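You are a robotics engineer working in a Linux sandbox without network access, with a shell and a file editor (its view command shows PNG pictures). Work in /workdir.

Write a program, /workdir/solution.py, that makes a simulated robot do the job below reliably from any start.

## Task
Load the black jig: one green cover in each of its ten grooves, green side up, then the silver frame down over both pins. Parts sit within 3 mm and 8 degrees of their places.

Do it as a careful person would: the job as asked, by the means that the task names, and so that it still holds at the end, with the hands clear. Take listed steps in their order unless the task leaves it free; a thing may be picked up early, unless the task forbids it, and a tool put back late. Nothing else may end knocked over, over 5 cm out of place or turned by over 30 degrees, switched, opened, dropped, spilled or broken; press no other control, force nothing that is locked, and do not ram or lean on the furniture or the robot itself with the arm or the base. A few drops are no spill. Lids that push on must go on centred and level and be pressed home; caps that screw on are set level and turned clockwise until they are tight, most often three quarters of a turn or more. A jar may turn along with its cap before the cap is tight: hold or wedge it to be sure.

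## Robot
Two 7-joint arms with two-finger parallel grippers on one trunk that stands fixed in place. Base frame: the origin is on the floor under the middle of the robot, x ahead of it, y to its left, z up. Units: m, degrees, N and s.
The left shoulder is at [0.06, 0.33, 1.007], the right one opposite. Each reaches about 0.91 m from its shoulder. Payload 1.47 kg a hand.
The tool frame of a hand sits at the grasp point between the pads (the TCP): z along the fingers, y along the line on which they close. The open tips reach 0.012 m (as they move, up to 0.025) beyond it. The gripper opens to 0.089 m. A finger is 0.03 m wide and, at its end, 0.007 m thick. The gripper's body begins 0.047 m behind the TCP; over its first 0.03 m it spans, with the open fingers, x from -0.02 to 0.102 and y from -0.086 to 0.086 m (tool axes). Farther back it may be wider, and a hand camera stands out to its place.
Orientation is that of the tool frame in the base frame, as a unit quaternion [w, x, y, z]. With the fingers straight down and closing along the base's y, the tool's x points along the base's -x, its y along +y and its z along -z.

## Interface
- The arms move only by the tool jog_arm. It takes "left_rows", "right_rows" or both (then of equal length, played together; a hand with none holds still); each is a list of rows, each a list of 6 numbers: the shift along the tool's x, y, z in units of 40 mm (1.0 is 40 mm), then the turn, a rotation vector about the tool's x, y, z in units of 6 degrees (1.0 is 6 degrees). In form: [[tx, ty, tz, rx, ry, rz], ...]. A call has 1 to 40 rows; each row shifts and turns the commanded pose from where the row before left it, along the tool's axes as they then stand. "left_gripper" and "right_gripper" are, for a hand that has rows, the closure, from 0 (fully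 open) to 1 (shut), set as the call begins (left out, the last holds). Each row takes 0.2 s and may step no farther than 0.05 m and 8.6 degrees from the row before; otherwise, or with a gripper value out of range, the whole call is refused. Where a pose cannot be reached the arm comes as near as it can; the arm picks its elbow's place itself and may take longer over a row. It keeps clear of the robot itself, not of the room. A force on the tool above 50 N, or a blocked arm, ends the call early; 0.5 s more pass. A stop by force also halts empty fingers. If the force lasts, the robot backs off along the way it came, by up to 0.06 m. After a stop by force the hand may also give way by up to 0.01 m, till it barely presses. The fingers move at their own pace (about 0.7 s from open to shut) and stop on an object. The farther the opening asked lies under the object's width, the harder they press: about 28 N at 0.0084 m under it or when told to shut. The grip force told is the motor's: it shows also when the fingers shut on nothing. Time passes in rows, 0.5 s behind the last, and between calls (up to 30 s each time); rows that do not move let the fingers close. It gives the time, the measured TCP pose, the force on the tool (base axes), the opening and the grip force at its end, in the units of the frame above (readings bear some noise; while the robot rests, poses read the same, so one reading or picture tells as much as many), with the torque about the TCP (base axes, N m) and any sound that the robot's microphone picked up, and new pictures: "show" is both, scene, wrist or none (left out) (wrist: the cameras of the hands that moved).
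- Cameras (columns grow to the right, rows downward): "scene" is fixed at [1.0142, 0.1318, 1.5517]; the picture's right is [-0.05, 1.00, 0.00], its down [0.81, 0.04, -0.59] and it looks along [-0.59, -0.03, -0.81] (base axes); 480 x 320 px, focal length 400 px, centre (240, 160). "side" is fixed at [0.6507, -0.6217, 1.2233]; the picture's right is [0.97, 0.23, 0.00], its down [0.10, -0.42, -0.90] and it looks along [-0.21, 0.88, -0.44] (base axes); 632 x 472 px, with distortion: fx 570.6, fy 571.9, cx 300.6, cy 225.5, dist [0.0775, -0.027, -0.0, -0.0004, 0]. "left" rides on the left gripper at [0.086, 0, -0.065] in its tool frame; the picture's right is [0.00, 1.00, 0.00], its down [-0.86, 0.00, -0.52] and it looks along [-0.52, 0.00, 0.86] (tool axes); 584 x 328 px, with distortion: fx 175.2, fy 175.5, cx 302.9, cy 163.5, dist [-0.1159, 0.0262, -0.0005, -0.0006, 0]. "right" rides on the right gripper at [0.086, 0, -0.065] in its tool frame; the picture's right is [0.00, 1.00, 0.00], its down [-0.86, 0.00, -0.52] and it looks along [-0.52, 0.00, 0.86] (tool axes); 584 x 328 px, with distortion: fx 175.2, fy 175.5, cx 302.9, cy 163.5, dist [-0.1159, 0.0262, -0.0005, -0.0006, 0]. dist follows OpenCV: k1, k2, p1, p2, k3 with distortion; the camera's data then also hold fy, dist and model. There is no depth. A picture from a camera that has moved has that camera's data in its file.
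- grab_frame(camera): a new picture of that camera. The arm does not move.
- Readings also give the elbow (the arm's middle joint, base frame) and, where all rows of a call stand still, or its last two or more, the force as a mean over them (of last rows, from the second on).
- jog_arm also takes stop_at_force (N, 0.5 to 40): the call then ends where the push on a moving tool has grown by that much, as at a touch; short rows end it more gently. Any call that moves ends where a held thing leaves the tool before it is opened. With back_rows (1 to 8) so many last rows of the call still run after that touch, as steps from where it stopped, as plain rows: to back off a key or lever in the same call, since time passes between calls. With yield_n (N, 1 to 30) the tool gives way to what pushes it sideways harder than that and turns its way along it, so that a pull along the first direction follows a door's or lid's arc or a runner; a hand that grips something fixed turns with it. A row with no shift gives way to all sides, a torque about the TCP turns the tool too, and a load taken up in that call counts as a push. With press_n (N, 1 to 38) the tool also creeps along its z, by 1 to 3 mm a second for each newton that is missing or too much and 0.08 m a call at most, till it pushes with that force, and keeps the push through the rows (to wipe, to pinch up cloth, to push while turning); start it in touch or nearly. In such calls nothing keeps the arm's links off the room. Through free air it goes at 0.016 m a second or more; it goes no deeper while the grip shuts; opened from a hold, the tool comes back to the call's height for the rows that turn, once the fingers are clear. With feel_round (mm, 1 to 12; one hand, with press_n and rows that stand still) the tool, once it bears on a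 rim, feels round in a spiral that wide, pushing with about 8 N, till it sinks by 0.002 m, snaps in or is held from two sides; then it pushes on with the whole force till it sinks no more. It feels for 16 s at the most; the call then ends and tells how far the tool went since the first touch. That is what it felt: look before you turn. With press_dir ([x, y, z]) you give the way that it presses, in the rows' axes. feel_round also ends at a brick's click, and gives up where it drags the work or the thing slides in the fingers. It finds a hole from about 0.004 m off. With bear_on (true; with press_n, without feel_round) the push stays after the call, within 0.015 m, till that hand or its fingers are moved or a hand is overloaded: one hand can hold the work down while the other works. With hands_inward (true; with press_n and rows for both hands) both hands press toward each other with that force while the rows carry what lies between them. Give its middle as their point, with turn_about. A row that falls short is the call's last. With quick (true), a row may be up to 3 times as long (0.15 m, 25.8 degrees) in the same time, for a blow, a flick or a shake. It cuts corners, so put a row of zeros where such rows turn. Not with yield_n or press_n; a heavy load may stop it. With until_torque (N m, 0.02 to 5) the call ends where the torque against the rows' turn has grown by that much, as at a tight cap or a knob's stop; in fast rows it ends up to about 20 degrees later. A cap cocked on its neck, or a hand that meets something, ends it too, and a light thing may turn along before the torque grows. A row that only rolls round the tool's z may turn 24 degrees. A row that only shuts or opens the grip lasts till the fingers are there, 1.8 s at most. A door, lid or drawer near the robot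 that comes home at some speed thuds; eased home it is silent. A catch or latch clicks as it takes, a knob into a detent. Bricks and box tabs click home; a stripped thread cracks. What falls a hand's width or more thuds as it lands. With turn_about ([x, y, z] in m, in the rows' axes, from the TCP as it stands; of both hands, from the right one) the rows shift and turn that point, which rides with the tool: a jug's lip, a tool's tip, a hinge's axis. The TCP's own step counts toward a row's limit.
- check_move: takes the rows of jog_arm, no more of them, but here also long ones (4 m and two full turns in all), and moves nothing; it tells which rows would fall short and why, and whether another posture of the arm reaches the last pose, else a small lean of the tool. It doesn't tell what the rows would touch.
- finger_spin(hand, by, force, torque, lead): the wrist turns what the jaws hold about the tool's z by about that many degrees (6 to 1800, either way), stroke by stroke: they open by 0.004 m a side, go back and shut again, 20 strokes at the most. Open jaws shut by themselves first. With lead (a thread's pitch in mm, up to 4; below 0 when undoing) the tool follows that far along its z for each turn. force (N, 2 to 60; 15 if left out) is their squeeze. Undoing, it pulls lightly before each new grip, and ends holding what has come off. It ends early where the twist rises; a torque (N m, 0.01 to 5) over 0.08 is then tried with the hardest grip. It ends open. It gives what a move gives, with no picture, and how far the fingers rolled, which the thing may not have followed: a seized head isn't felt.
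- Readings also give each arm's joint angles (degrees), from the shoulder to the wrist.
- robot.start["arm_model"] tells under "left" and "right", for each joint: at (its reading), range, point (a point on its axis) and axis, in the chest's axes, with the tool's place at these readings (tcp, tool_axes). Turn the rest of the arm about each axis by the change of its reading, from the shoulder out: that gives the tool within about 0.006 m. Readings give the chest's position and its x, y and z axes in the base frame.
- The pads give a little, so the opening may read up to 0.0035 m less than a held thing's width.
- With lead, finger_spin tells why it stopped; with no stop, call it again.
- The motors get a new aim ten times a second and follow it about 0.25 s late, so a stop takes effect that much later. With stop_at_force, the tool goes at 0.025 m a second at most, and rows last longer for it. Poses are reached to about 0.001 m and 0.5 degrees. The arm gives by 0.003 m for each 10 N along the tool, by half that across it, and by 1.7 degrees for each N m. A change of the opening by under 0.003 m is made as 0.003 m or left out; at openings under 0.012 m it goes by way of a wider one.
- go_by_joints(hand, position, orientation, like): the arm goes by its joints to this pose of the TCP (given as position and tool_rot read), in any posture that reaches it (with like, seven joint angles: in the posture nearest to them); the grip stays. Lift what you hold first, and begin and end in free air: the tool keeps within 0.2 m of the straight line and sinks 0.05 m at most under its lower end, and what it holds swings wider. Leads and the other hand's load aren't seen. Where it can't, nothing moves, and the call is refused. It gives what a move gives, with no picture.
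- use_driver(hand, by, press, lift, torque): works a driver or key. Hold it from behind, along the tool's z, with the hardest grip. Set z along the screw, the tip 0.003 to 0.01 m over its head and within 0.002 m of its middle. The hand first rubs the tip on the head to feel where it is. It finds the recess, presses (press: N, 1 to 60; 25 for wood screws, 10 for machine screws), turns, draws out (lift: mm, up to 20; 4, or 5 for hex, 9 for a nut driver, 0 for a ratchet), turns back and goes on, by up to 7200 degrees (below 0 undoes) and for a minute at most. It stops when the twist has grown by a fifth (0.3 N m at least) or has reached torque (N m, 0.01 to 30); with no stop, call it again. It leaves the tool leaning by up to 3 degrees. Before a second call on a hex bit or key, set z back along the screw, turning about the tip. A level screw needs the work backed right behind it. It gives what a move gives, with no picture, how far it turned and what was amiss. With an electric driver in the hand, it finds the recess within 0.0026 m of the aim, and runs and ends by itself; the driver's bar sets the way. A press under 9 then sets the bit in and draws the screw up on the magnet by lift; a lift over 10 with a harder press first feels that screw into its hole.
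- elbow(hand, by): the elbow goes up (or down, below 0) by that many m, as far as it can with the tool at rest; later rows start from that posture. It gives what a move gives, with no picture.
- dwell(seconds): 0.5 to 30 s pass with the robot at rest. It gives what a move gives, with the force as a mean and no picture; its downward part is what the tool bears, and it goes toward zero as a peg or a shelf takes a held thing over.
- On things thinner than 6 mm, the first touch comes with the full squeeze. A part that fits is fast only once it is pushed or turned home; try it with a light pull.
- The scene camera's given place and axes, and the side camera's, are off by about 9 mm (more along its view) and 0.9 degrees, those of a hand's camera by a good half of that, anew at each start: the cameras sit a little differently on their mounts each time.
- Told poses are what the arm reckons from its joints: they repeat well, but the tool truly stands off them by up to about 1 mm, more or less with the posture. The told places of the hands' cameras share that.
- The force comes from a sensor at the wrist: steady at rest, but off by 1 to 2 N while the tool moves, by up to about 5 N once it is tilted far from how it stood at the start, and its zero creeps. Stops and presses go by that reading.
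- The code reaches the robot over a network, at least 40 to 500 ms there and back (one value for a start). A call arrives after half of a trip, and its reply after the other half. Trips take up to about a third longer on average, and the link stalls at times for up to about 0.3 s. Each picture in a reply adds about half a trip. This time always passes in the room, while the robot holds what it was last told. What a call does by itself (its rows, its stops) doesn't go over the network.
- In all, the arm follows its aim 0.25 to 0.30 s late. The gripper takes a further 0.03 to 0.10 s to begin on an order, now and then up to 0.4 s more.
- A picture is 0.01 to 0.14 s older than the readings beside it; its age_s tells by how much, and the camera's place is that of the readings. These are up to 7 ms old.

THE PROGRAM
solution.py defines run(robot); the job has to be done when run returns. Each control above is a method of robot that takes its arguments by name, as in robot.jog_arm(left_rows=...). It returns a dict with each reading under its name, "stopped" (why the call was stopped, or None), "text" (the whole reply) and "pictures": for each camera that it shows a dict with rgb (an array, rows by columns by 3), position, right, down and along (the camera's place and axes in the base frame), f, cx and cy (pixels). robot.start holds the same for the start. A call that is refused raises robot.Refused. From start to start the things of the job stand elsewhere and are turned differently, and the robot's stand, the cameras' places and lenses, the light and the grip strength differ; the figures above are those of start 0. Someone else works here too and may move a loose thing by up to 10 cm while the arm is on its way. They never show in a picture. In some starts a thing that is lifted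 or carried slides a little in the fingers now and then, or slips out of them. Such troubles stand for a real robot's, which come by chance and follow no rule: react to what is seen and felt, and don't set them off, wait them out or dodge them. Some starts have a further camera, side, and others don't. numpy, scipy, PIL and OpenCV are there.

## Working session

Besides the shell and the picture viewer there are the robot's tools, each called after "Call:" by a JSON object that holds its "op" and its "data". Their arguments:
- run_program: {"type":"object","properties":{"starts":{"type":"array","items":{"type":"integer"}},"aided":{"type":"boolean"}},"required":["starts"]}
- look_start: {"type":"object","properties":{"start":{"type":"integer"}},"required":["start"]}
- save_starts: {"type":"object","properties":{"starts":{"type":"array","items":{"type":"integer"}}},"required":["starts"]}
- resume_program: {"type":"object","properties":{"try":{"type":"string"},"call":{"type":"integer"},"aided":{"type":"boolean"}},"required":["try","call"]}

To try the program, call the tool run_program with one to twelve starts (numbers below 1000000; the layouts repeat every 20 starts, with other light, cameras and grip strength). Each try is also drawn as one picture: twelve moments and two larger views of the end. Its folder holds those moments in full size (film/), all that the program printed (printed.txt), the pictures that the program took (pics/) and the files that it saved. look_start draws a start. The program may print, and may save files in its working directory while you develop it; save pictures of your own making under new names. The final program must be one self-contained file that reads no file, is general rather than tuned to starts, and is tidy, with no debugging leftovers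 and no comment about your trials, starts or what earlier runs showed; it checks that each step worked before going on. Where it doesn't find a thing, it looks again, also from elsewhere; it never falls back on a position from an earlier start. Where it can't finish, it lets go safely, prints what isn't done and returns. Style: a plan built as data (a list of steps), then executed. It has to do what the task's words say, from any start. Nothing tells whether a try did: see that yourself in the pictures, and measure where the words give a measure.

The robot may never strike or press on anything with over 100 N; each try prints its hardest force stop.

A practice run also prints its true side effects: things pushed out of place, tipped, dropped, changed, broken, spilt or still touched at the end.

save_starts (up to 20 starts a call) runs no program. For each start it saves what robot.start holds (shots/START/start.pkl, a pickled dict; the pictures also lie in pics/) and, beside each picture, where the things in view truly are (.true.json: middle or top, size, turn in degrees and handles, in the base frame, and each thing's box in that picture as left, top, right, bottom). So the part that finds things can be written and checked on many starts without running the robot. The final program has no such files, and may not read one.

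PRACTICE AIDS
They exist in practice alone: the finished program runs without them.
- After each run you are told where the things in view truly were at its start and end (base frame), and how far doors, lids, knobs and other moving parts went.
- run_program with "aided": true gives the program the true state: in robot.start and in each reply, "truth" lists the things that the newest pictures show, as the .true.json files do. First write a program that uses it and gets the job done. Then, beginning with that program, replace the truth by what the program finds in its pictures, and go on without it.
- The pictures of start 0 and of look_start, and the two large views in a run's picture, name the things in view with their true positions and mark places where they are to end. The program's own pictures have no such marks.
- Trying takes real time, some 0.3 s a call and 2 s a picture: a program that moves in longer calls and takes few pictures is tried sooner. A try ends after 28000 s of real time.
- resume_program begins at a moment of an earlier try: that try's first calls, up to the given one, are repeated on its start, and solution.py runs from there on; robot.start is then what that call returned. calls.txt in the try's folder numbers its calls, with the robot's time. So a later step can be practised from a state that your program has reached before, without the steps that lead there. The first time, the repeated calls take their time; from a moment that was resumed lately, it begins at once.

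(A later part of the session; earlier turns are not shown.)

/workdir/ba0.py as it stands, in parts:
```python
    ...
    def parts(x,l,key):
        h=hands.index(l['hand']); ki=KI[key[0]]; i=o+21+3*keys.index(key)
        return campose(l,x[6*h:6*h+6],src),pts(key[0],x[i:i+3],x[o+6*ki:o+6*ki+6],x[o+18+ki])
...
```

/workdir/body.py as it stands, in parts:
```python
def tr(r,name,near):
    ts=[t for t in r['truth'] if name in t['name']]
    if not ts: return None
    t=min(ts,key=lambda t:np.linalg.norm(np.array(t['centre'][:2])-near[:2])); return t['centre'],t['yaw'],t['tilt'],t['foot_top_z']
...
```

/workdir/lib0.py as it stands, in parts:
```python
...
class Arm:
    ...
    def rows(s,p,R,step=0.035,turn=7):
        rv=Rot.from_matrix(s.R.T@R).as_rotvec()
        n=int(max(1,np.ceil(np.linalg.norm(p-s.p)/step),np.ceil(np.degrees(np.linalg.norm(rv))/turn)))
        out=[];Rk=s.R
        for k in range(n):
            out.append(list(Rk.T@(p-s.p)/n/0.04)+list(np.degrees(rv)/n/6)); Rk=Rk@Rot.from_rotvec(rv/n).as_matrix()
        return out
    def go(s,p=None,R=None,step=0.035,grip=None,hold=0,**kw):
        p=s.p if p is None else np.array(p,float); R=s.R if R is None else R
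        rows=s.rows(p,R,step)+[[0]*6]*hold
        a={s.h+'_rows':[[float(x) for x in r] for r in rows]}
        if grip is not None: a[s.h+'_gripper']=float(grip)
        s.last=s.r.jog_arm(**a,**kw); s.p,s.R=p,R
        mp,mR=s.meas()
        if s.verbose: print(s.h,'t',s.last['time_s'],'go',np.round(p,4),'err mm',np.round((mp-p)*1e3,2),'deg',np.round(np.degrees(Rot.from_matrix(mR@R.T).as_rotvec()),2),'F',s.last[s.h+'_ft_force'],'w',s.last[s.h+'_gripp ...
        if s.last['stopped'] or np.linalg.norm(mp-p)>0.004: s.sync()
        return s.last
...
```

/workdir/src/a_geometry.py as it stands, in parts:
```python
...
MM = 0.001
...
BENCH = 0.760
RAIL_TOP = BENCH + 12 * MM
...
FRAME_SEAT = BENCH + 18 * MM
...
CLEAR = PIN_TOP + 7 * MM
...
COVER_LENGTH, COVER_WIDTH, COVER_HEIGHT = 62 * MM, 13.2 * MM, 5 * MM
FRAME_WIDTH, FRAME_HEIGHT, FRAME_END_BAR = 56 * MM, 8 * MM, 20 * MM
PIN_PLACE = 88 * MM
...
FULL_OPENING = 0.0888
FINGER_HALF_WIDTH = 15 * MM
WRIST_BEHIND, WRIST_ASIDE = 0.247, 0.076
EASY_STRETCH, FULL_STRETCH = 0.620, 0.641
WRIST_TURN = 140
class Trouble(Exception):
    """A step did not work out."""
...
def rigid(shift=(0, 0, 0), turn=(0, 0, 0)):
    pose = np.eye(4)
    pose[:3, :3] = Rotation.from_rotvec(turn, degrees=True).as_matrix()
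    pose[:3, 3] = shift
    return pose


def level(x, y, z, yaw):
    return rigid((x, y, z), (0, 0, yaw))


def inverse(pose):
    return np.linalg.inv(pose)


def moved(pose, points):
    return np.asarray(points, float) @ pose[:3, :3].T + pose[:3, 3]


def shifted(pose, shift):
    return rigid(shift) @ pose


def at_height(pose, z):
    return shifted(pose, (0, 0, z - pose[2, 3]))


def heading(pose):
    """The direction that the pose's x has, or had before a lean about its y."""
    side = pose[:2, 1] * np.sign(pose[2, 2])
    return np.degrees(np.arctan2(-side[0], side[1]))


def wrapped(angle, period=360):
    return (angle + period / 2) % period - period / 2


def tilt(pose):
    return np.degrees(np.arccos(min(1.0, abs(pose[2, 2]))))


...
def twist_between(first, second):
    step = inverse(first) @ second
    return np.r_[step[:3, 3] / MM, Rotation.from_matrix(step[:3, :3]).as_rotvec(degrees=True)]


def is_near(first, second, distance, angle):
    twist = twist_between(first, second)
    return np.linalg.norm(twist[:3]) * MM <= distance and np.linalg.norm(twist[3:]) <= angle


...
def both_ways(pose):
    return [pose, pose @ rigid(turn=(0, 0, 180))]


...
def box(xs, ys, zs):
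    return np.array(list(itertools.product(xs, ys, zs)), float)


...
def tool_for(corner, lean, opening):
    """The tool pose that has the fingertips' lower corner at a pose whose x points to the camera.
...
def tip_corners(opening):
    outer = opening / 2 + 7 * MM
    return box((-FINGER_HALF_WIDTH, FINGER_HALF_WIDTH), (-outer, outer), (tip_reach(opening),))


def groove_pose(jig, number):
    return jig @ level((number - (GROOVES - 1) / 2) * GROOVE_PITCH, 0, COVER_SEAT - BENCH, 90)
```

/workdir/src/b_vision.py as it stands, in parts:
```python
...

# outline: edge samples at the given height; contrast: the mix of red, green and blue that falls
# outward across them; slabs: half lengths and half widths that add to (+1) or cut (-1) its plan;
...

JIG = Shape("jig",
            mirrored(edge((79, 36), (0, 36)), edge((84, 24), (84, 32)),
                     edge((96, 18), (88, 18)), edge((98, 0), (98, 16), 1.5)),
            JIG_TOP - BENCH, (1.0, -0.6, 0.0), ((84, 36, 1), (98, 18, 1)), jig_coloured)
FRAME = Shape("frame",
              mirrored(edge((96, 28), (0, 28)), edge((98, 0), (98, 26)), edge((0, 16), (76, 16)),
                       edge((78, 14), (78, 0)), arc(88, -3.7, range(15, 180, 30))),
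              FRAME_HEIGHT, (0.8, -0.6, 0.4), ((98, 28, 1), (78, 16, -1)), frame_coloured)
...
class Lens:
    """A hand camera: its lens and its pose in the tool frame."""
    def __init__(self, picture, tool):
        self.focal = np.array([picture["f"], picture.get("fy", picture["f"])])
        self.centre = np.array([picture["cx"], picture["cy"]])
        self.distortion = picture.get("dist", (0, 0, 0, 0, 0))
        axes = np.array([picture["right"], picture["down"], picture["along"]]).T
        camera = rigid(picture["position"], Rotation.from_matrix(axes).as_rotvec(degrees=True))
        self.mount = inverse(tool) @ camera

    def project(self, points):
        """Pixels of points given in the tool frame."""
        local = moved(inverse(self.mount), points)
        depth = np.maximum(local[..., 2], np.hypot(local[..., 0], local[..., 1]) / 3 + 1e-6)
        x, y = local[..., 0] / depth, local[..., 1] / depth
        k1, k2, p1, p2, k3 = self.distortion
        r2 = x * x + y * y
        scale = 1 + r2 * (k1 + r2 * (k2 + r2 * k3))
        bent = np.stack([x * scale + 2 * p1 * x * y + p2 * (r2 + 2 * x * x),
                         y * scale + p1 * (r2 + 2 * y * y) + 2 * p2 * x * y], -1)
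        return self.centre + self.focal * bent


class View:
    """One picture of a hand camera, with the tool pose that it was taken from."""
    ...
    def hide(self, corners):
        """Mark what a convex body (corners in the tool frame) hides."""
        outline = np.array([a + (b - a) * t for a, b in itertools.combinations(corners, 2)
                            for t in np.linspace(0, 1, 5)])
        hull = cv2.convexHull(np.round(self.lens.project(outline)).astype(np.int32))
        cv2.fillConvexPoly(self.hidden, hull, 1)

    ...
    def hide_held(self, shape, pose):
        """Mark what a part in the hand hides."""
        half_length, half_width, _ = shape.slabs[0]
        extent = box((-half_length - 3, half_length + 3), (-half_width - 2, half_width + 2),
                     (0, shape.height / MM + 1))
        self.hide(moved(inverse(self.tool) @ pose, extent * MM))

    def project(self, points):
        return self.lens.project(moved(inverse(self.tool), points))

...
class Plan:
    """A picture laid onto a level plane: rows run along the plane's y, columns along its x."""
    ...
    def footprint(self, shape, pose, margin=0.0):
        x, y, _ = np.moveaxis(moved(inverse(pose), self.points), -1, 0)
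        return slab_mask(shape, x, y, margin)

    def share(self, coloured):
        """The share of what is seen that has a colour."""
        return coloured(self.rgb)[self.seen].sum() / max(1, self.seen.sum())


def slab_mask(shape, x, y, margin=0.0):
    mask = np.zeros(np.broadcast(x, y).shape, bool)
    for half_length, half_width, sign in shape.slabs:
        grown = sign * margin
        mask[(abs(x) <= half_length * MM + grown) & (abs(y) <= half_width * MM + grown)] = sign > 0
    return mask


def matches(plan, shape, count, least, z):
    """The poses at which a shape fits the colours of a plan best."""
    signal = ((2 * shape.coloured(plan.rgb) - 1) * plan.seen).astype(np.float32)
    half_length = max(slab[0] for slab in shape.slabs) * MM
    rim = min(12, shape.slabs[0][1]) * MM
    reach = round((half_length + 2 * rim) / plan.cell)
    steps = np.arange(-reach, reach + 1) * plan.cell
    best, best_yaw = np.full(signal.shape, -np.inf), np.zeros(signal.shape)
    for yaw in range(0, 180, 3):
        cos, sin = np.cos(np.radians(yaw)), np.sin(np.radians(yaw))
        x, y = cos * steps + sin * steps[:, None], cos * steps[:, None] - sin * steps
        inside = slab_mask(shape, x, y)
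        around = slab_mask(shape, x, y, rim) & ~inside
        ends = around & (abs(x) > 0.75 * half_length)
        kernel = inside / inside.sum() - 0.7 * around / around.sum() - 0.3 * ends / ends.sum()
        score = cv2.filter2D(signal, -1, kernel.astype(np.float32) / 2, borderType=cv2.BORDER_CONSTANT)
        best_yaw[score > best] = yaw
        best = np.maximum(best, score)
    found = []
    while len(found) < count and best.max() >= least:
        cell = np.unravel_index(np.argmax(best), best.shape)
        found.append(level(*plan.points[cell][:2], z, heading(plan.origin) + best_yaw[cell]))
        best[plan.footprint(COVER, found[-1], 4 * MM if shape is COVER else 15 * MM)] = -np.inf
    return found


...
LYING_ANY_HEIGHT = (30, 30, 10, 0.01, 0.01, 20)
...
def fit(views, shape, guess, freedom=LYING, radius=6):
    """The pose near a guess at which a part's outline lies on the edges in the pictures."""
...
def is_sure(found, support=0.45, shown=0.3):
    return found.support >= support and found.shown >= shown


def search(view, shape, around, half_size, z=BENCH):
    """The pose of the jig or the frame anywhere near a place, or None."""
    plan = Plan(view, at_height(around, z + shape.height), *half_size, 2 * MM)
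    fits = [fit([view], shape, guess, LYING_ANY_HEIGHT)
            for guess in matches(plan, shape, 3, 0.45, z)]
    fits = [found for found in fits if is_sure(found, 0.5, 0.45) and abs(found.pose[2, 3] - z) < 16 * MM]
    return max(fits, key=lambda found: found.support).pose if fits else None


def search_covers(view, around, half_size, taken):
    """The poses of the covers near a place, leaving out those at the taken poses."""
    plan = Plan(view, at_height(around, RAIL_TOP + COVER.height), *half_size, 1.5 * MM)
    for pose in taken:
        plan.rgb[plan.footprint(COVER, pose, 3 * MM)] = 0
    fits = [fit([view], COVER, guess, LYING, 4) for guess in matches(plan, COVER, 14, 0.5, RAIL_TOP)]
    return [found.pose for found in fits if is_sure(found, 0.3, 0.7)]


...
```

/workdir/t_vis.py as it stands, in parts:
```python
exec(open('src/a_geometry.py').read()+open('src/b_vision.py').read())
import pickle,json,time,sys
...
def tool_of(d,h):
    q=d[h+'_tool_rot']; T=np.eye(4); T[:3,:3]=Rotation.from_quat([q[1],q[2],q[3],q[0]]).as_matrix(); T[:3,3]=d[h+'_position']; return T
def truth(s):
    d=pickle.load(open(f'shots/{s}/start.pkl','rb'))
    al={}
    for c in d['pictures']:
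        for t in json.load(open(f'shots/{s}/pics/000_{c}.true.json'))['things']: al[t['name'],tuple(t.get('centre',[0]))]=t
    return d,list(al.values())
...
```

```bash
cd /workdir; cat > t_sc.py <<'EOF'
from t_vis import *
for s in range(20):
    d,T=truth(s); tr={t['name']:t for t in T}
    for h in('left','right'):
      v=View(d['pictures'][h]['rgb'],Lens(d['pictures'][h],tool_of(d,h)),tool_of(d,h),0.0888)
      out=f'{s} {h}'
      for sh,n in((JIG,'black grooved jig'),(FRAME,'hold-down frame')):
        plan=Plan(v,level(0.66,0.03,BENCH+sh.height,0),0.3,0.52,2*MM)
        for g in matches(plan,sh,3,0.4,BENCH):
            f=fit([v],sh,g,LYING_ANY_HEIGHT)
            if not is_sure(f,0.4,0.4): continue
            p=Plan(v,f.pose@level(0,0,sh.height,0),0.112,0.05,MM); c=sh.coloured(p.rgb)
            ins=p.footprint(sh,f.pose,-2*MM)&p.seen; ring=p.footprint(sh,f.pose,10*MM)&~p.footprint(sh,f.pose,2*MM)&p.seen
            x=np.arange(c.shape[1])[None]-112
            ok=np.linalg.norm(f.pose[:2,3]-tr[n]['centre'][:2])<0.03
            out+=f" | {sh.name} {'ok ' if ok else 'BAD'} s{f.support:.2f} v{f.shown:.2f} in{c[ins].mean():.2f} ends{c[ring&(x>80)].sum()/max(1,(ring&(x>80)).sum()):.2f},{c[ring&(x<-80)].sum()/max(1,(ring&(x<-80)).sum()):.2f}"
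      print(out)
EOF
python t_sc.py
```

```text
0 left | jig ok  s0.75 v0.50 in0.97 ends0.05,0.00 | jig BAD s0.68 v1.00 in0.60 ends0.51,0.53 | frame ok  s0.73 v0.91 in0.97 ends0.04,0.00
0 right | jig ok  s0.79 v0.44 in0.94 ends0.01,0.00 | frame ok  s0.88 v1.00 in1.00 ends0.25,0.05
1 left | jig ok  s0.70 v1.00 in0.98 ends0.01,0.00 | frame ok  s0.76 v1.00 in0.98 ends0.02,0.00 | frame BAD s0.46 v1.00 in0.79 ends0.25,0.20
1 right | jig ok  s0.72 v1.00 in0.95 ends0.08,0.00 | frame ok  s0.79 v1.00 in1.00 ends0.27,0.00
2 left | jig ok  s0.71 v1.00 in0.95 ends0.00,0.00 | jig BAD s0.45 v1.00 in0.68 ends0.00,0.75 | frame ok  s0.71 v0.71 in0.96 ends0.01,0.00
2 right | jig ok  s0.79 v0.84 in0.97 ends0.00,0.03 | frame ok  s0.71 v1.00 in1.00 ends0.11,0.00
3 left | jig ok  s0.71 v0.50 in0.98 ends0.05,0.01 | jig BAD s0.41 v1.00 in0.75 ends0.00,0.77 | frame ok  s0.88 v0.93 in0.98 ends0.00,0.00
3 right | frame ok  s0.80 v1.00 in1.00 ends0.02,0.01
4 left | jig ok  s0.50 v0.61 in0.98 ends0.07,0.00 | jig BAD s0.59 v1.00 in0.57 ends0.50,0.49 | frame ok  s0.83 v0.50 in0.99 ends0.00,0.00
4 right | jig ok  s0.86 v0.67 in0.96 ends0.00,0.06 | frame ok  s0.76 v1.00 in1.00 ends0.04,0.02
5 left | jig ok  s0.79 v0.95 in0.98 ends0.04,0.02 | frame ok  s0.57 v0.50 in1.00 ends0.00,0.00
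5 right | jig ok  s0.85 v0.78 in0.97 ends0.00,0.07 | frame ok  s0.82 v1.00 in1.00 ends0.17,0.01
6 left | jig ok  s0.80 v1.00 in0.92 ends0.02,0.00
6 right | frame ok  s0.89 v1.00 in1.00 ends0.00,0.01
7 left | jig ok  s0.78 v0.80 in0.98 ends0.06,0.00 | frame ok  s0.83 v0.95 in0.98 ends0.00,0.00
7 right | jig ok  s0.51 v1.00 in0.96 ends0.00,0.02 | frame ok  s0.76 v1.00 in1.00 ends0.21,0.01
8 left | jig ok  s0.73 v1.00 in0.98 ends0.00,0.05 | frame ok  s0.76 v1.00 in0.98 ends0.01,0.00 | frame BAD s0.40 v1.00 in0.62 ends0.13,0.19
8 right | jig ok  s0.57 v1.00 in0.97 ends0.00,0.04 | jig BAD s0.55 v1.00 in0.76 ends0.78,0.01 | jig BAD s0.41 v1.00 in0.71 ends0.00,0.78 | frame ok  s0.85 v1.00 in1.00 ends0.22,0.00
9 left | jig ok  s0.57 v1.00 in0.96 ends0.08,0.00 | frame ok  s0.81 v1.00 in0.99 ends0.04,0.26
9 right | jig ok  s0.80 v0.66 in0.98 ends0.11,0.04 | frame ok  s0.84 v1.00 in1.00 ends0.07,0.01
10 left | jig ok  s0.77 v1.00 in0.96 ends0.03,0.01 | frame ok  s0.67 v0.91 in0.98 ends0.01,0.00
10 right | jig ok  s0.80 v0.74 in0.92 ends0.00,0.02 | frame ok  s0.88 v1.00 in0.98 ends0.04,0.00
11 left | jig ok  s0.82 v1.00 in0.97 ends0.04,0.01 | frame ok  s0.80 v0.44 in0.94 ends0.00,0.00
11 right | jig ok  s0.86 v0.49 in0.95 ends0.00,0.05 | frame ok  s0.75 v1.00 in1.00 ends0.19,0.02
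12 left | jig ok  s0.80 v1.00 in0.91 ends0.06,0.00
12 right | frame ok  s0.93 v1.00 in0.98 ends0.06,0.00
13 left | jig ok  s0.70 v1.00 in0.96 ends0.02,0.00 | jig BAD s0.73 v1.00 in0.49 ends0.46,0.51 | frame ok  s0.71 v0.50 in0.92 ends0.00,0.00
13 right | jig ok  s0.79 v0.50 in0.96 ends0.01,0.00 | frame ok  s0.87 v0.97 in1.00 ends0.03,0.01
14 left | jig ok  s0.79 v0.50 in0.96 ends0.04,0.00 | frame ok  s0.78 v0.50 in0.97 ends0.00,0.00
14 right | jig ok  s0.64 v0.84 in0.96 ends0.00,0.02 | frame ok  s0.86 v1.00 in1.00 ends0.13,0.00
15 left | jig ok  s0.62 v1.00 in0.95 ends0.02,0.01 | jig BAD s0.41 v1.00 in0.69 ends0.00,0.73 | frame ok  s0.84 v1.00 in1.00 ends0.09,0.00
15 right | jig ok  s0.68 v1.00 in0.97 ends0.00,0.03 | frame ok  s0.84 v1.00 in1.00 ends0.01,0.00
16 left | jig ok  s0.73 v1.00 in0.95 ends0.01,0.00 | frame ok  s0.84 v1.00 in0.99 ends0.01,0.01
16 right | jig ok  s0.62 v0.99 in0.98 ends0.00,0.01 | frame ok  s0.61 v1.00 in1.00 ends0.13,0.04
17 left | jig ok  s0.47 v0.80 in0.93 ends0.03,0.07 | frame ok  s0.69 v1.00 in0.93 ends0.00,0.00
17 right | jig ok  s0.77 v0.66 in0.95 ends0.00,0.03 | frame ok  s0.89 v1.00 in0.99 ends0.16,0.00
18 left | jig ok  s0.86 v0.50 in0.96 ends0.07,0.00
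18 right | frame ok  s0.77 v1.00 in1.00 ends0.10,0.01
19 left | jig ok  s0.58 v0.77 in0.97 ends0.02,0.00 | jig BAD s0.55 v0.61 in0.61 ends0.06,0.82 | frame ok  s0.75 v1.00 in0.98 ends0.00,0.00
19 right | jig ok  s0.75 v1.00 in0.97 ends0.00,0.01 | frame ok  s0.76 v1.00 in1.00 ends0.06,0.00
```

```bash
cd /workdir; python - <<'EOF'
b=open('src/b_vision.py').read()
old=b[b.index("def search(view"):b.index("def search_covers")]
b=b.replace(old,'''def colour_share(view, shape, pose):
    """The share of a part's visible top that has the part's colour."""
    plan = Plan(view, pose @ rigid((0, 0, shape.height)), shape.half_length, shape.half_width, MM)
    top = plan.seen & plan.footprint(shape, pose, -2 * MM)
    return shape.coloured(plan.rgb)[top].sum() / max(1, top.sum())


def search(view, shape, around, half_size, z=BENCH):
    """The pose of the jig or the frame anywhere near a place, or None."""
    plan = Plan(view, at_height(around, z + shape.height), *half_size, 2 * MM)
    for guess in matches(plan, shape, 4, 0.4, z):
        found = fit([view], shape, guess, LYING_ANY_HEIGHT)
        if (is_sure(found, 0.45, 0.45) and abs(found.pose[2, 3] - z) < 18 * MM
                and colour_share(view, shape, found.pose) > 0.85):
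            return found.pose
    return None


''')
old=b[b.index("\n    def share(self"):b.index("def slab_mask")]
b=b.replace(old,"\n\n")
old=b[b.index("# outline: edge samples"):b.index("JIG = Shape")]
b=b.replace(old,'''class Shape:
    """What a part looks like.

    outline: edge samples at the given height; contrast: the mix of red, green and blue that falls
    outward across them; slabs: half lengths and half widths in mm that add to (+1) or cut (-1) its
    plan; coloured: tells how well pixels fit the part.
    """

    def __init__(self, name, outline, height, contrast, slabs, coloured):
        self.name, self.outline, self.height = name, outline, height
        self.contrast, self.slabs, self.coloured = contrast, slabs, coloured
        self.half_length, self.half_width, _ = np.max(slabs, axis=0) * MM


''')
b=b.replace('''    half_length = max(slab[0] for slab in shape.slabs) * MM
    rim = min(12, shape.slabs[0][1]) * MM
    reach = round((half_length + 2 * rim) / plan.cell)''','''    rim = min(12 * MM, shape.half_width)
    reach = round((shape.half_length + 2 * rim) / plan.cell)''').replace("0.75 * half_length","0.75 * shape.half_length")
old=b[b.index("        half_length, half_width, _ = shape.slabs[0]"):b.index("    def project(self, points):\n        return self.lens")]
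b=b.replace(old,'''        x, y = shape.half_length + 3 * MM, shape.half_width + 2 * MM
        self.hide(moved(inverse(self.tool) @ pose, box((-x, x), (-y, y), (0, shape.height + MM))))

''')
open('src/b_vision.py','w').write(b)
EOF
cat > src/c_hands.py <<'EOF'

# ---------------------------------------------------------------- the hands

STILL = [0.0] * 6
ROW_UNITS = (40, 40, 40, 6, 6, 6)
MOST_ROWS = 40


class Hand:
    """One arm with its gripper and its camera."""

    def __init__(self, robot, name):
        self.robot, self.name, self.reply = robot, name, robot.start
        model = robot.start["arm_model"][name]
        self.shoulder = np.add(robot.start["chest position"], model["point"][1])
        self.wrist_sense = np.sign(model["axis"][6][2])
        self.height_error = 0.0
        self.lens = Lens(robot.start["pictures"][name], self.pose)
        self.told_mount = self.lens.mount

    def reading(self, name):
        return self.reply[f"{self.name}_{name}"]

    @property
    def pose(self):
        w, x, y, z = self.reading("tool_rot")
        return rigid(np.subtract(self.reading("position"), (0, 0, self.height_error)),
                     Rotation.from_quat((x, y, z, w)).as_rotvec(degrees=True))

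    @property
    def opening(self):
        return self.reading("gripper_width")

    @property
    def tip_height(self):
        return moved(self.pose, tip_corners(self.opening))[:, 2].reshape(2, 2).mean(axis=1).min()

    def outward(self, tool):
        dx, dy = tool[:2, 3] - self.shoulder[:2]
        return np.degrees(np.arctan2(dy, dx))

    def wrist_of(self, tool):
        return moved(tool, (0, 0, -WRIST_BEHIND)) - self.shoulder

    def stretch(self, tool):
        x, y, z = self.wrist_of(tool)
        return np.hypot(np.hypot(x, y) - WRIST_ASIDE, z)

    def strain(self, tool):
        """How awkward a tool pose is: near 0 when easy, infinite when out of reach."""
        stretch = (self.stretch(tool) - EASY_STRETCH) / (FULL_STRETCH - EASY_STRETCH)
        twist = abs(wrapped(heading(tool) - self.outward(tool))) / WRIST_TURN
        return np.inf if max(stretch, twist) > 1 else 2 * max(0.0, stretch) + twist ** 2

    def within_reach(self, tool):
        """The pose, drawn level toward the shoulder as far as easy reach needs."""
        inward = -self.wrist_of(tool) * (1, 1, 0)
        while self.stretch(tool) > EASY_STRETCH:
            tool = shifted(tool, inward / 200)
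        return tool

    def rows_to(self, target, stride):
        """A straight line to a pose; the hand swings round on the side that its wrist allows."""
        start = self.pose
        wrist, outward = self.wrist_sense * self.reading("joint angles")[6], self.outward(target)
        swing = outward + wrapped(heading(target) - outward) - wrist - wrapped(heading(start) - wrist)
        lean = twist_between(rigid(turn=(0, 0, swing)) @ start, target)[3:]
        shift = target[:3, 3] - start[:3, 3]
        count = 1 + int(max(np.linalg.norm(shift) / stride, (abs(swing) + np.linalg.norm(lean)) / 7))
        path = []
        for share in np.linspace(0, 1, count + 1):
            path.append(rigid(turn=(0, 0, share * swing)) @ start @ rigid(turn=share * lean))
            path[-1][:3, 3] = start[:3, 3] + share * shift
        return [(twist_between(*pair) / ROW_UNITS).tolist() for pair in zip(path, path[1:])]

    def play(self, rows, **options):
        """Returns why the rows were stopped, or None."""
        for first in range(0, len(rows), MOST_ROWS):
            part = {f"{self.name}_rows": rows[first:first + MOST_ROWS]}
            self.reply = self.robot.jog_arm(**part, **options)
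            if self.reply["stopped"]:
                return self.reply["stopped"]
        return None

    def move(self, target, stride=30 * MM):
        """Go to a pose through free air."""
        for _ in range(3):
            stopped = self.play(self.rows_to(target, stride) + [STILL])
            if stopped:
                raise Trouble(f"the {self.name} hand was stopped ({stopped})")
            if is_near(self.pose, target, 4 * MM, 2):
                return
        raise Trouble(f"the {self.name} hand did not get where it was sent")

    def settle(self, target):
        """Take out what is left of the error near a pose."""
        for _ in range(5):
            if is_near(self.pose, target, 0.45 * MM, 0.4):
                return
            self.move(target)

    def feel_toward(self, target, stride=3 * MM, force=2.5):
        """Go slowly toward a pose. Returns whether a touch ended the way."""
        return bool(self.play(self.rows_to(target, stride) + [STILL], stop_at_force=force))

    def rise(self, by):
        if by > 0:
            self.move(shifted(self.pose, (0, 0, by)), 12 * MM)

    def open_to(self, opening):
        closure = float(np.clip(1 - opening / FULL_OPENING, 0, 1))
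        self.play([STILL] * 4, **{f"{self.name}_gripper": closure})

    def look(self):
        self.play([STILL], show="wrist")
        return View(self.reply["pictures"][self.name]["rgb"], self.lens, self.pose, self.opening)

    def look_at(self, place, stance):
        """Look at a place with the fingers open."""
        if self.opening < FULL_OPENING - 3 * MM:
            self.open_to(FULL_OPENING)
        tips = level(*place[:2, 3], CLEAR + stance.height, stance.yaw) @ rigid((-stance.back, 0, 0))
        self.move(self.within_reach(tool_for(tips, stance.lean, FULL_OPENING)), 40 * MM)
        return self.look()


# Where the fingertips stand for a look: so far before the place, and so far above all the parts.
Stance = namedtuple("Stance", "yaw lean back height")

EOF
cat > src/d_routes.py <<'EOF'

# ---------------------------------------------------------------- grips and routes

# tool: the tool's pose in the part's frame; width: what the fingers close on; approach and release:
# their openings before and after; cost: how much less the grip is liked than the best one.
Grip = namedtuple("Grip", "tool width approach release cost")
Route = namedtuple("Route", "cost hand grip start end")


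def cover_grips(beside_pin):
    """Grips across a cover. For a groove beside a pin, the fingers keep off the middle."""
    grips = []
    for rank, lean in enumerate((12, 18, 24, 30, 36)):
        ahead = max(10, 4.5 + 17 * np.tan(np.radians(lean))) if beside_pin else -6
        tool = tool_for(rigid((ahead * MM, 0, 0.2 * MM)), lean, COVER_WIDTH)
        grips.append(Grip(tool, COVER_WIDTH, 24 * MM, 17.8 * MM, 0.4 * rank))
    return grips


def frame_grips():
    """Grips across the frame's middle and, for a longer reach, on one of its end bars."""
    grips = []
    for rank, lean in enumerate((0, 10, 20)):
        corner = rigid((-FINGER_HALF_WIDTH * (1 - lean / 30), 0, 2 * MM))
        grips.append(Grip(tool_for(corner, lean, FRAME_WIDTH), FRAME_WIDTH, 72 * MM, 66 * MM, 0.3 * rank))
    for (rank, lean), end in itertools.product(enumerate((20, 28, 36)), (1, -1)):
        corner = level(end * PIN_PLACE, 0, 1.7 * MM, 90) @ rigid((-7 * MM, 0, 0))
        tool = tool_for(corner, lean, FRAME_END_BAR)
        grips.append(Grip(tool, FRAME_END_BAR, 30 * MM, 27 * MM, 2.5 + 0.4 * rank))
    return grips


def best_route(hands, grips, source, goal):
    """The easiest way for one hand to take a part from a pose to another one, or None."""
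    routes = [Route(grip.cost + hand.strain(start @ grip.tool) + hand.strain(end @ grip.tool),
                    hand, grip, start, end)
              for hand, grip, start, end in itertools.product(hands, grips, both_ways(source), both_ways(goal))]
    best = min(routes, key=lambda route: route.cost)
    return best if np.isfinite(best.cost) else None

EOF
cat > t_route.py <<'EOF'
from t_vis import *
exec(open('src/c_hands.py').read()+open('src/d_routes.py').read())
class Rb: pass
for s in range(20):
    d,T=truth(s); tr={t['name']:t for t in T}; rb=Rb(); rb.start=d
    H=[Hand(rb,'left'),Hand(rb,'right')]
    P=lambda t,z: level(*t['centre'][:2],z,t['yaw'])
    jig=P(tr['black grooved jig'],BENCH); fr=P(tr['hold-down frame'],BENCH)
    key=lambda p: np.linalg.norm(p[:3,3]-H[0].shoulder)-np.linalg.norm(p[:3,3]-H[1].shoulder)
    far=lambda p: -np.linalg.norm(p[:3,3]-H[1].shoulder)
    cov=sorted([P(t,RAIL_TOP) for t in T if t['name']=='green cover'],key=key)
    gr=sorted(range(10),key=lambda k:far(groove_pose(jig,k)))
    lean=lambda r: round(tilt(r.grip.tool))
    out=f'{s} {[h.wrist_sense for h in H]} '
    for c,k in zip(cov,gr):
        r=best_route(H,cover_grips(k in(0,9)),c,groove_pose(jig,k))
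        out+=' None' if r is None else f' {r.hand.name[0]}{lean(r)}/{r.cost:.1f}'
    r=best_route(H,frame_grips(),fr,at_height(jig,FRAME_SEAT))
    out+=' F '+('None' if r is None else f'{r.hand.name[0]} w{r.grip.width} {lean(r)}/{r.cost:.1f} yaw {heading(r.start@r.grip.tool):.0f} {heading(r.end@r.grip.tool):.0f}')
    rng=np.random.default_rng(0); n=0
    for i in range(40):
        a=rng.uniform(0,6.28); n+=best_route(H,frame_grips(),shifted(fr,(0.08*np.cos(a),0.08*np.sin(a),0)),at_height(jig,FRAME_SEAT)) is None
    print(out,n)
EOF
python t_route.py
```

```text
0 [np.float64(1.0), np.float64(-1.0)]  l12/0.0 l12/0.0 l12/0.0 l12/0.0 l12/0.1 l12/0.1 l12/0.1 l12/0.1 l12/0.1 l12/0.1 F l w0.056 20/1.2 yaw -98 -75 0
1 [np.float64(1.0), np.float64(-1.0)]  l12/0.4 l12/0.4 l12/0.4 l12/0.4 l12/0.4 l12/0.4 l12/0.4 l12/0.4 l12/0.4 r18/0.8 F r w0.02 20/2.6 yaw 27 87 0
2 [np.float64(1.0), np.float64(-1.0)]  l12/0.0 l12/0.1 l12/0.1 l12/0.1 l12/0.1 r12/0.1 r12/0.1 r12/0.1 r12/0.1 r12/0.1 F r w0.056 10/0.8 yaw -60 90 0
3 [np.float64(1.0), np.float64(-1.0)]  l12/0.0 l12/0.0 l12/0.0 l12/0.0 l12/0.0 l12/0.0 l12/0.1 l12/0.1 l12/0.1 l12/0.1 F l w0.02 20/2.5 yaw 5 0 0
4 [np.float64(1.0), np.float64(-1.0)]  l12/0.0 l12/0.1 l12/0.1 l12/0.1 l12/0.1 r12/0.1 r12/0.1 r12/0.1 r12/0.1 r12/0.1 F r w0.056 10/0.6 yaw 65 90 0
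5 [np.float64(1.0), np.float64(-1.0)]  l12/0.0 l12/0.0 l12/0.1 l12/0.1 l12/0.1 l12/0.1 l12/0.1 r12/0.1 r12/0.1 r12/0.1 F r w0.056 20/2.4 yaw 86 89 0
6 [np.float64(1.0), np.float64(-1.0)]  l12/0.0 l12/0.0 l12/0.0 l12/0.0 l12/0.0 l12/0.0 l12/0.0 l12/0.0 l12/0.1 l12/0.1 F l w0.02 20/2.5 yaw -20 0 0
7 [np.float64(1.0), np.float64(-1.0)]  l12/0.1 l12/0.1 r12/0.1 r12/0.1 r12/0.1 r12/0.1 r12/0.1 r12/0.0 r12/0.0 r12/0.0 F r w0.056 0/0.6 yaw -80 90 0
8 [np.float64(1.0), np.float64(-1.0)]  l12/0.0 l12/0.0 l12/0.0 l12/0.0 l12/0.0 l12/0.0 l12/0.1 l12/0.1 l12/0.1 l12/0.1 F l w0.056 0/0.5 yaw -90 -90 0
9 [np.float64(1.0), np.float64(-1.0)]  l12/0.0 l12/0.0 l12/0.0 l12/0.0 l12/0.0 l12/0.0 l12/0.0 l12/0.0 l12/0.0 l12/0.0 F l w0.056 0/0.7 yaw -109 -95 0
10 [np.float64(1.0), np.float64(-1.0)]  l12/0.0 l12/0.0 l12/0.0 l12/0.1 l12/0.1 l12/0.1 l12/0.1 r12/0.1 r12/0.1 r12/0.1 F l w0.056 20/0.9 yaw -62 -90 0
11 [np.float64(1.0), np.float64(-1.0)]  l12/0.0 l12/0.0 l12/0.0 l12/0.0 l12/0.0 l12/0.1 l12/0.1 l12/0.1 l12/0.1 l12/0.1 F l w0.02 20/2.5 yaw -1 0 0
12 [np.float64(1.0), np.float64(-1.0)]  l12/0.1 l12/0.1 l12/0.1 l12/0.1 l12/0.1 r12/0.1 r12/0.0 r12/0.0 r12/0.0 r12/0.0 F r w0.056 20/1.3 yaw 90 90 0
13 [np.float64(1.0), np.float64(-1.0)]  l12/0.0 l12/0.0 l12/0.0 l12/0.0 l12/0.0 l12/0.0 l12/0.1 l12/0.1 l12/0.1 l12/0.1 F l w0.02 20/2.5 yaw -24 16 0
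14 [np.float64(1.0), np.float64(-1.0)]  l12/0.0 l12/0.0 l12/0.0 l12/0.0 l12/0.0 l12/0.0 l12/0.1 l12/0.1 l12/0.1 l12/0.1 F l w0.02 28/2.9 yaw 0 0 0
15 [np.float64(1.0), np.float64(-1.0)]  l12/0.1 l12/0.1 l12/0.1 l12/0.1 l12/0.1 l12/0.2 l12/0.2 r12/0.1 r12/0.0 r12/0.2 F l w0.056 0/0.4 yaw -96 -72 0
16 [np.float64(1.0), np.float64(-1.0)]  l12/0.1 l12/0.1 l12/0.1 l12/0.1 r12/0.1 r12/0.1 r12/0.1 r12/0.1 r12/0.1 r12/0.0 F r w0.056 0/0.3 yaw 61 96 0
17 [np.float64(1.0), np.float64(-1.0)]  l12/0.0 l12/0.0 l12/0.0 l12/0.0 l12/0.0 l12/0.0 l12/0.1 l12/0.1 l12/0.1 l12/0.1 F l w0.056 10/0.7 yaw -58 -90 0
18 [np.float64(1.0), np.float64(-1.0)]  l12/0.0 l12/0.0 l12/0.0 l12/0.0 l12/0.0 l12/0.0 l12/0.1 l12/0.1 l12/0.1 l18/0.5 F r w0.02 28/2.9 yaw 1 0 0
19 [np.float64(1.0), np.float64(-1.0)]  l12/0.0 l12/0.0 l12/0.0 l12/0.0 l12/0.0 l12/0.0 l12/0.0 l12/0.0 l12/0.1 l12/0.1 F l w0.056 20/1.2 yaw -85 -95 0
```

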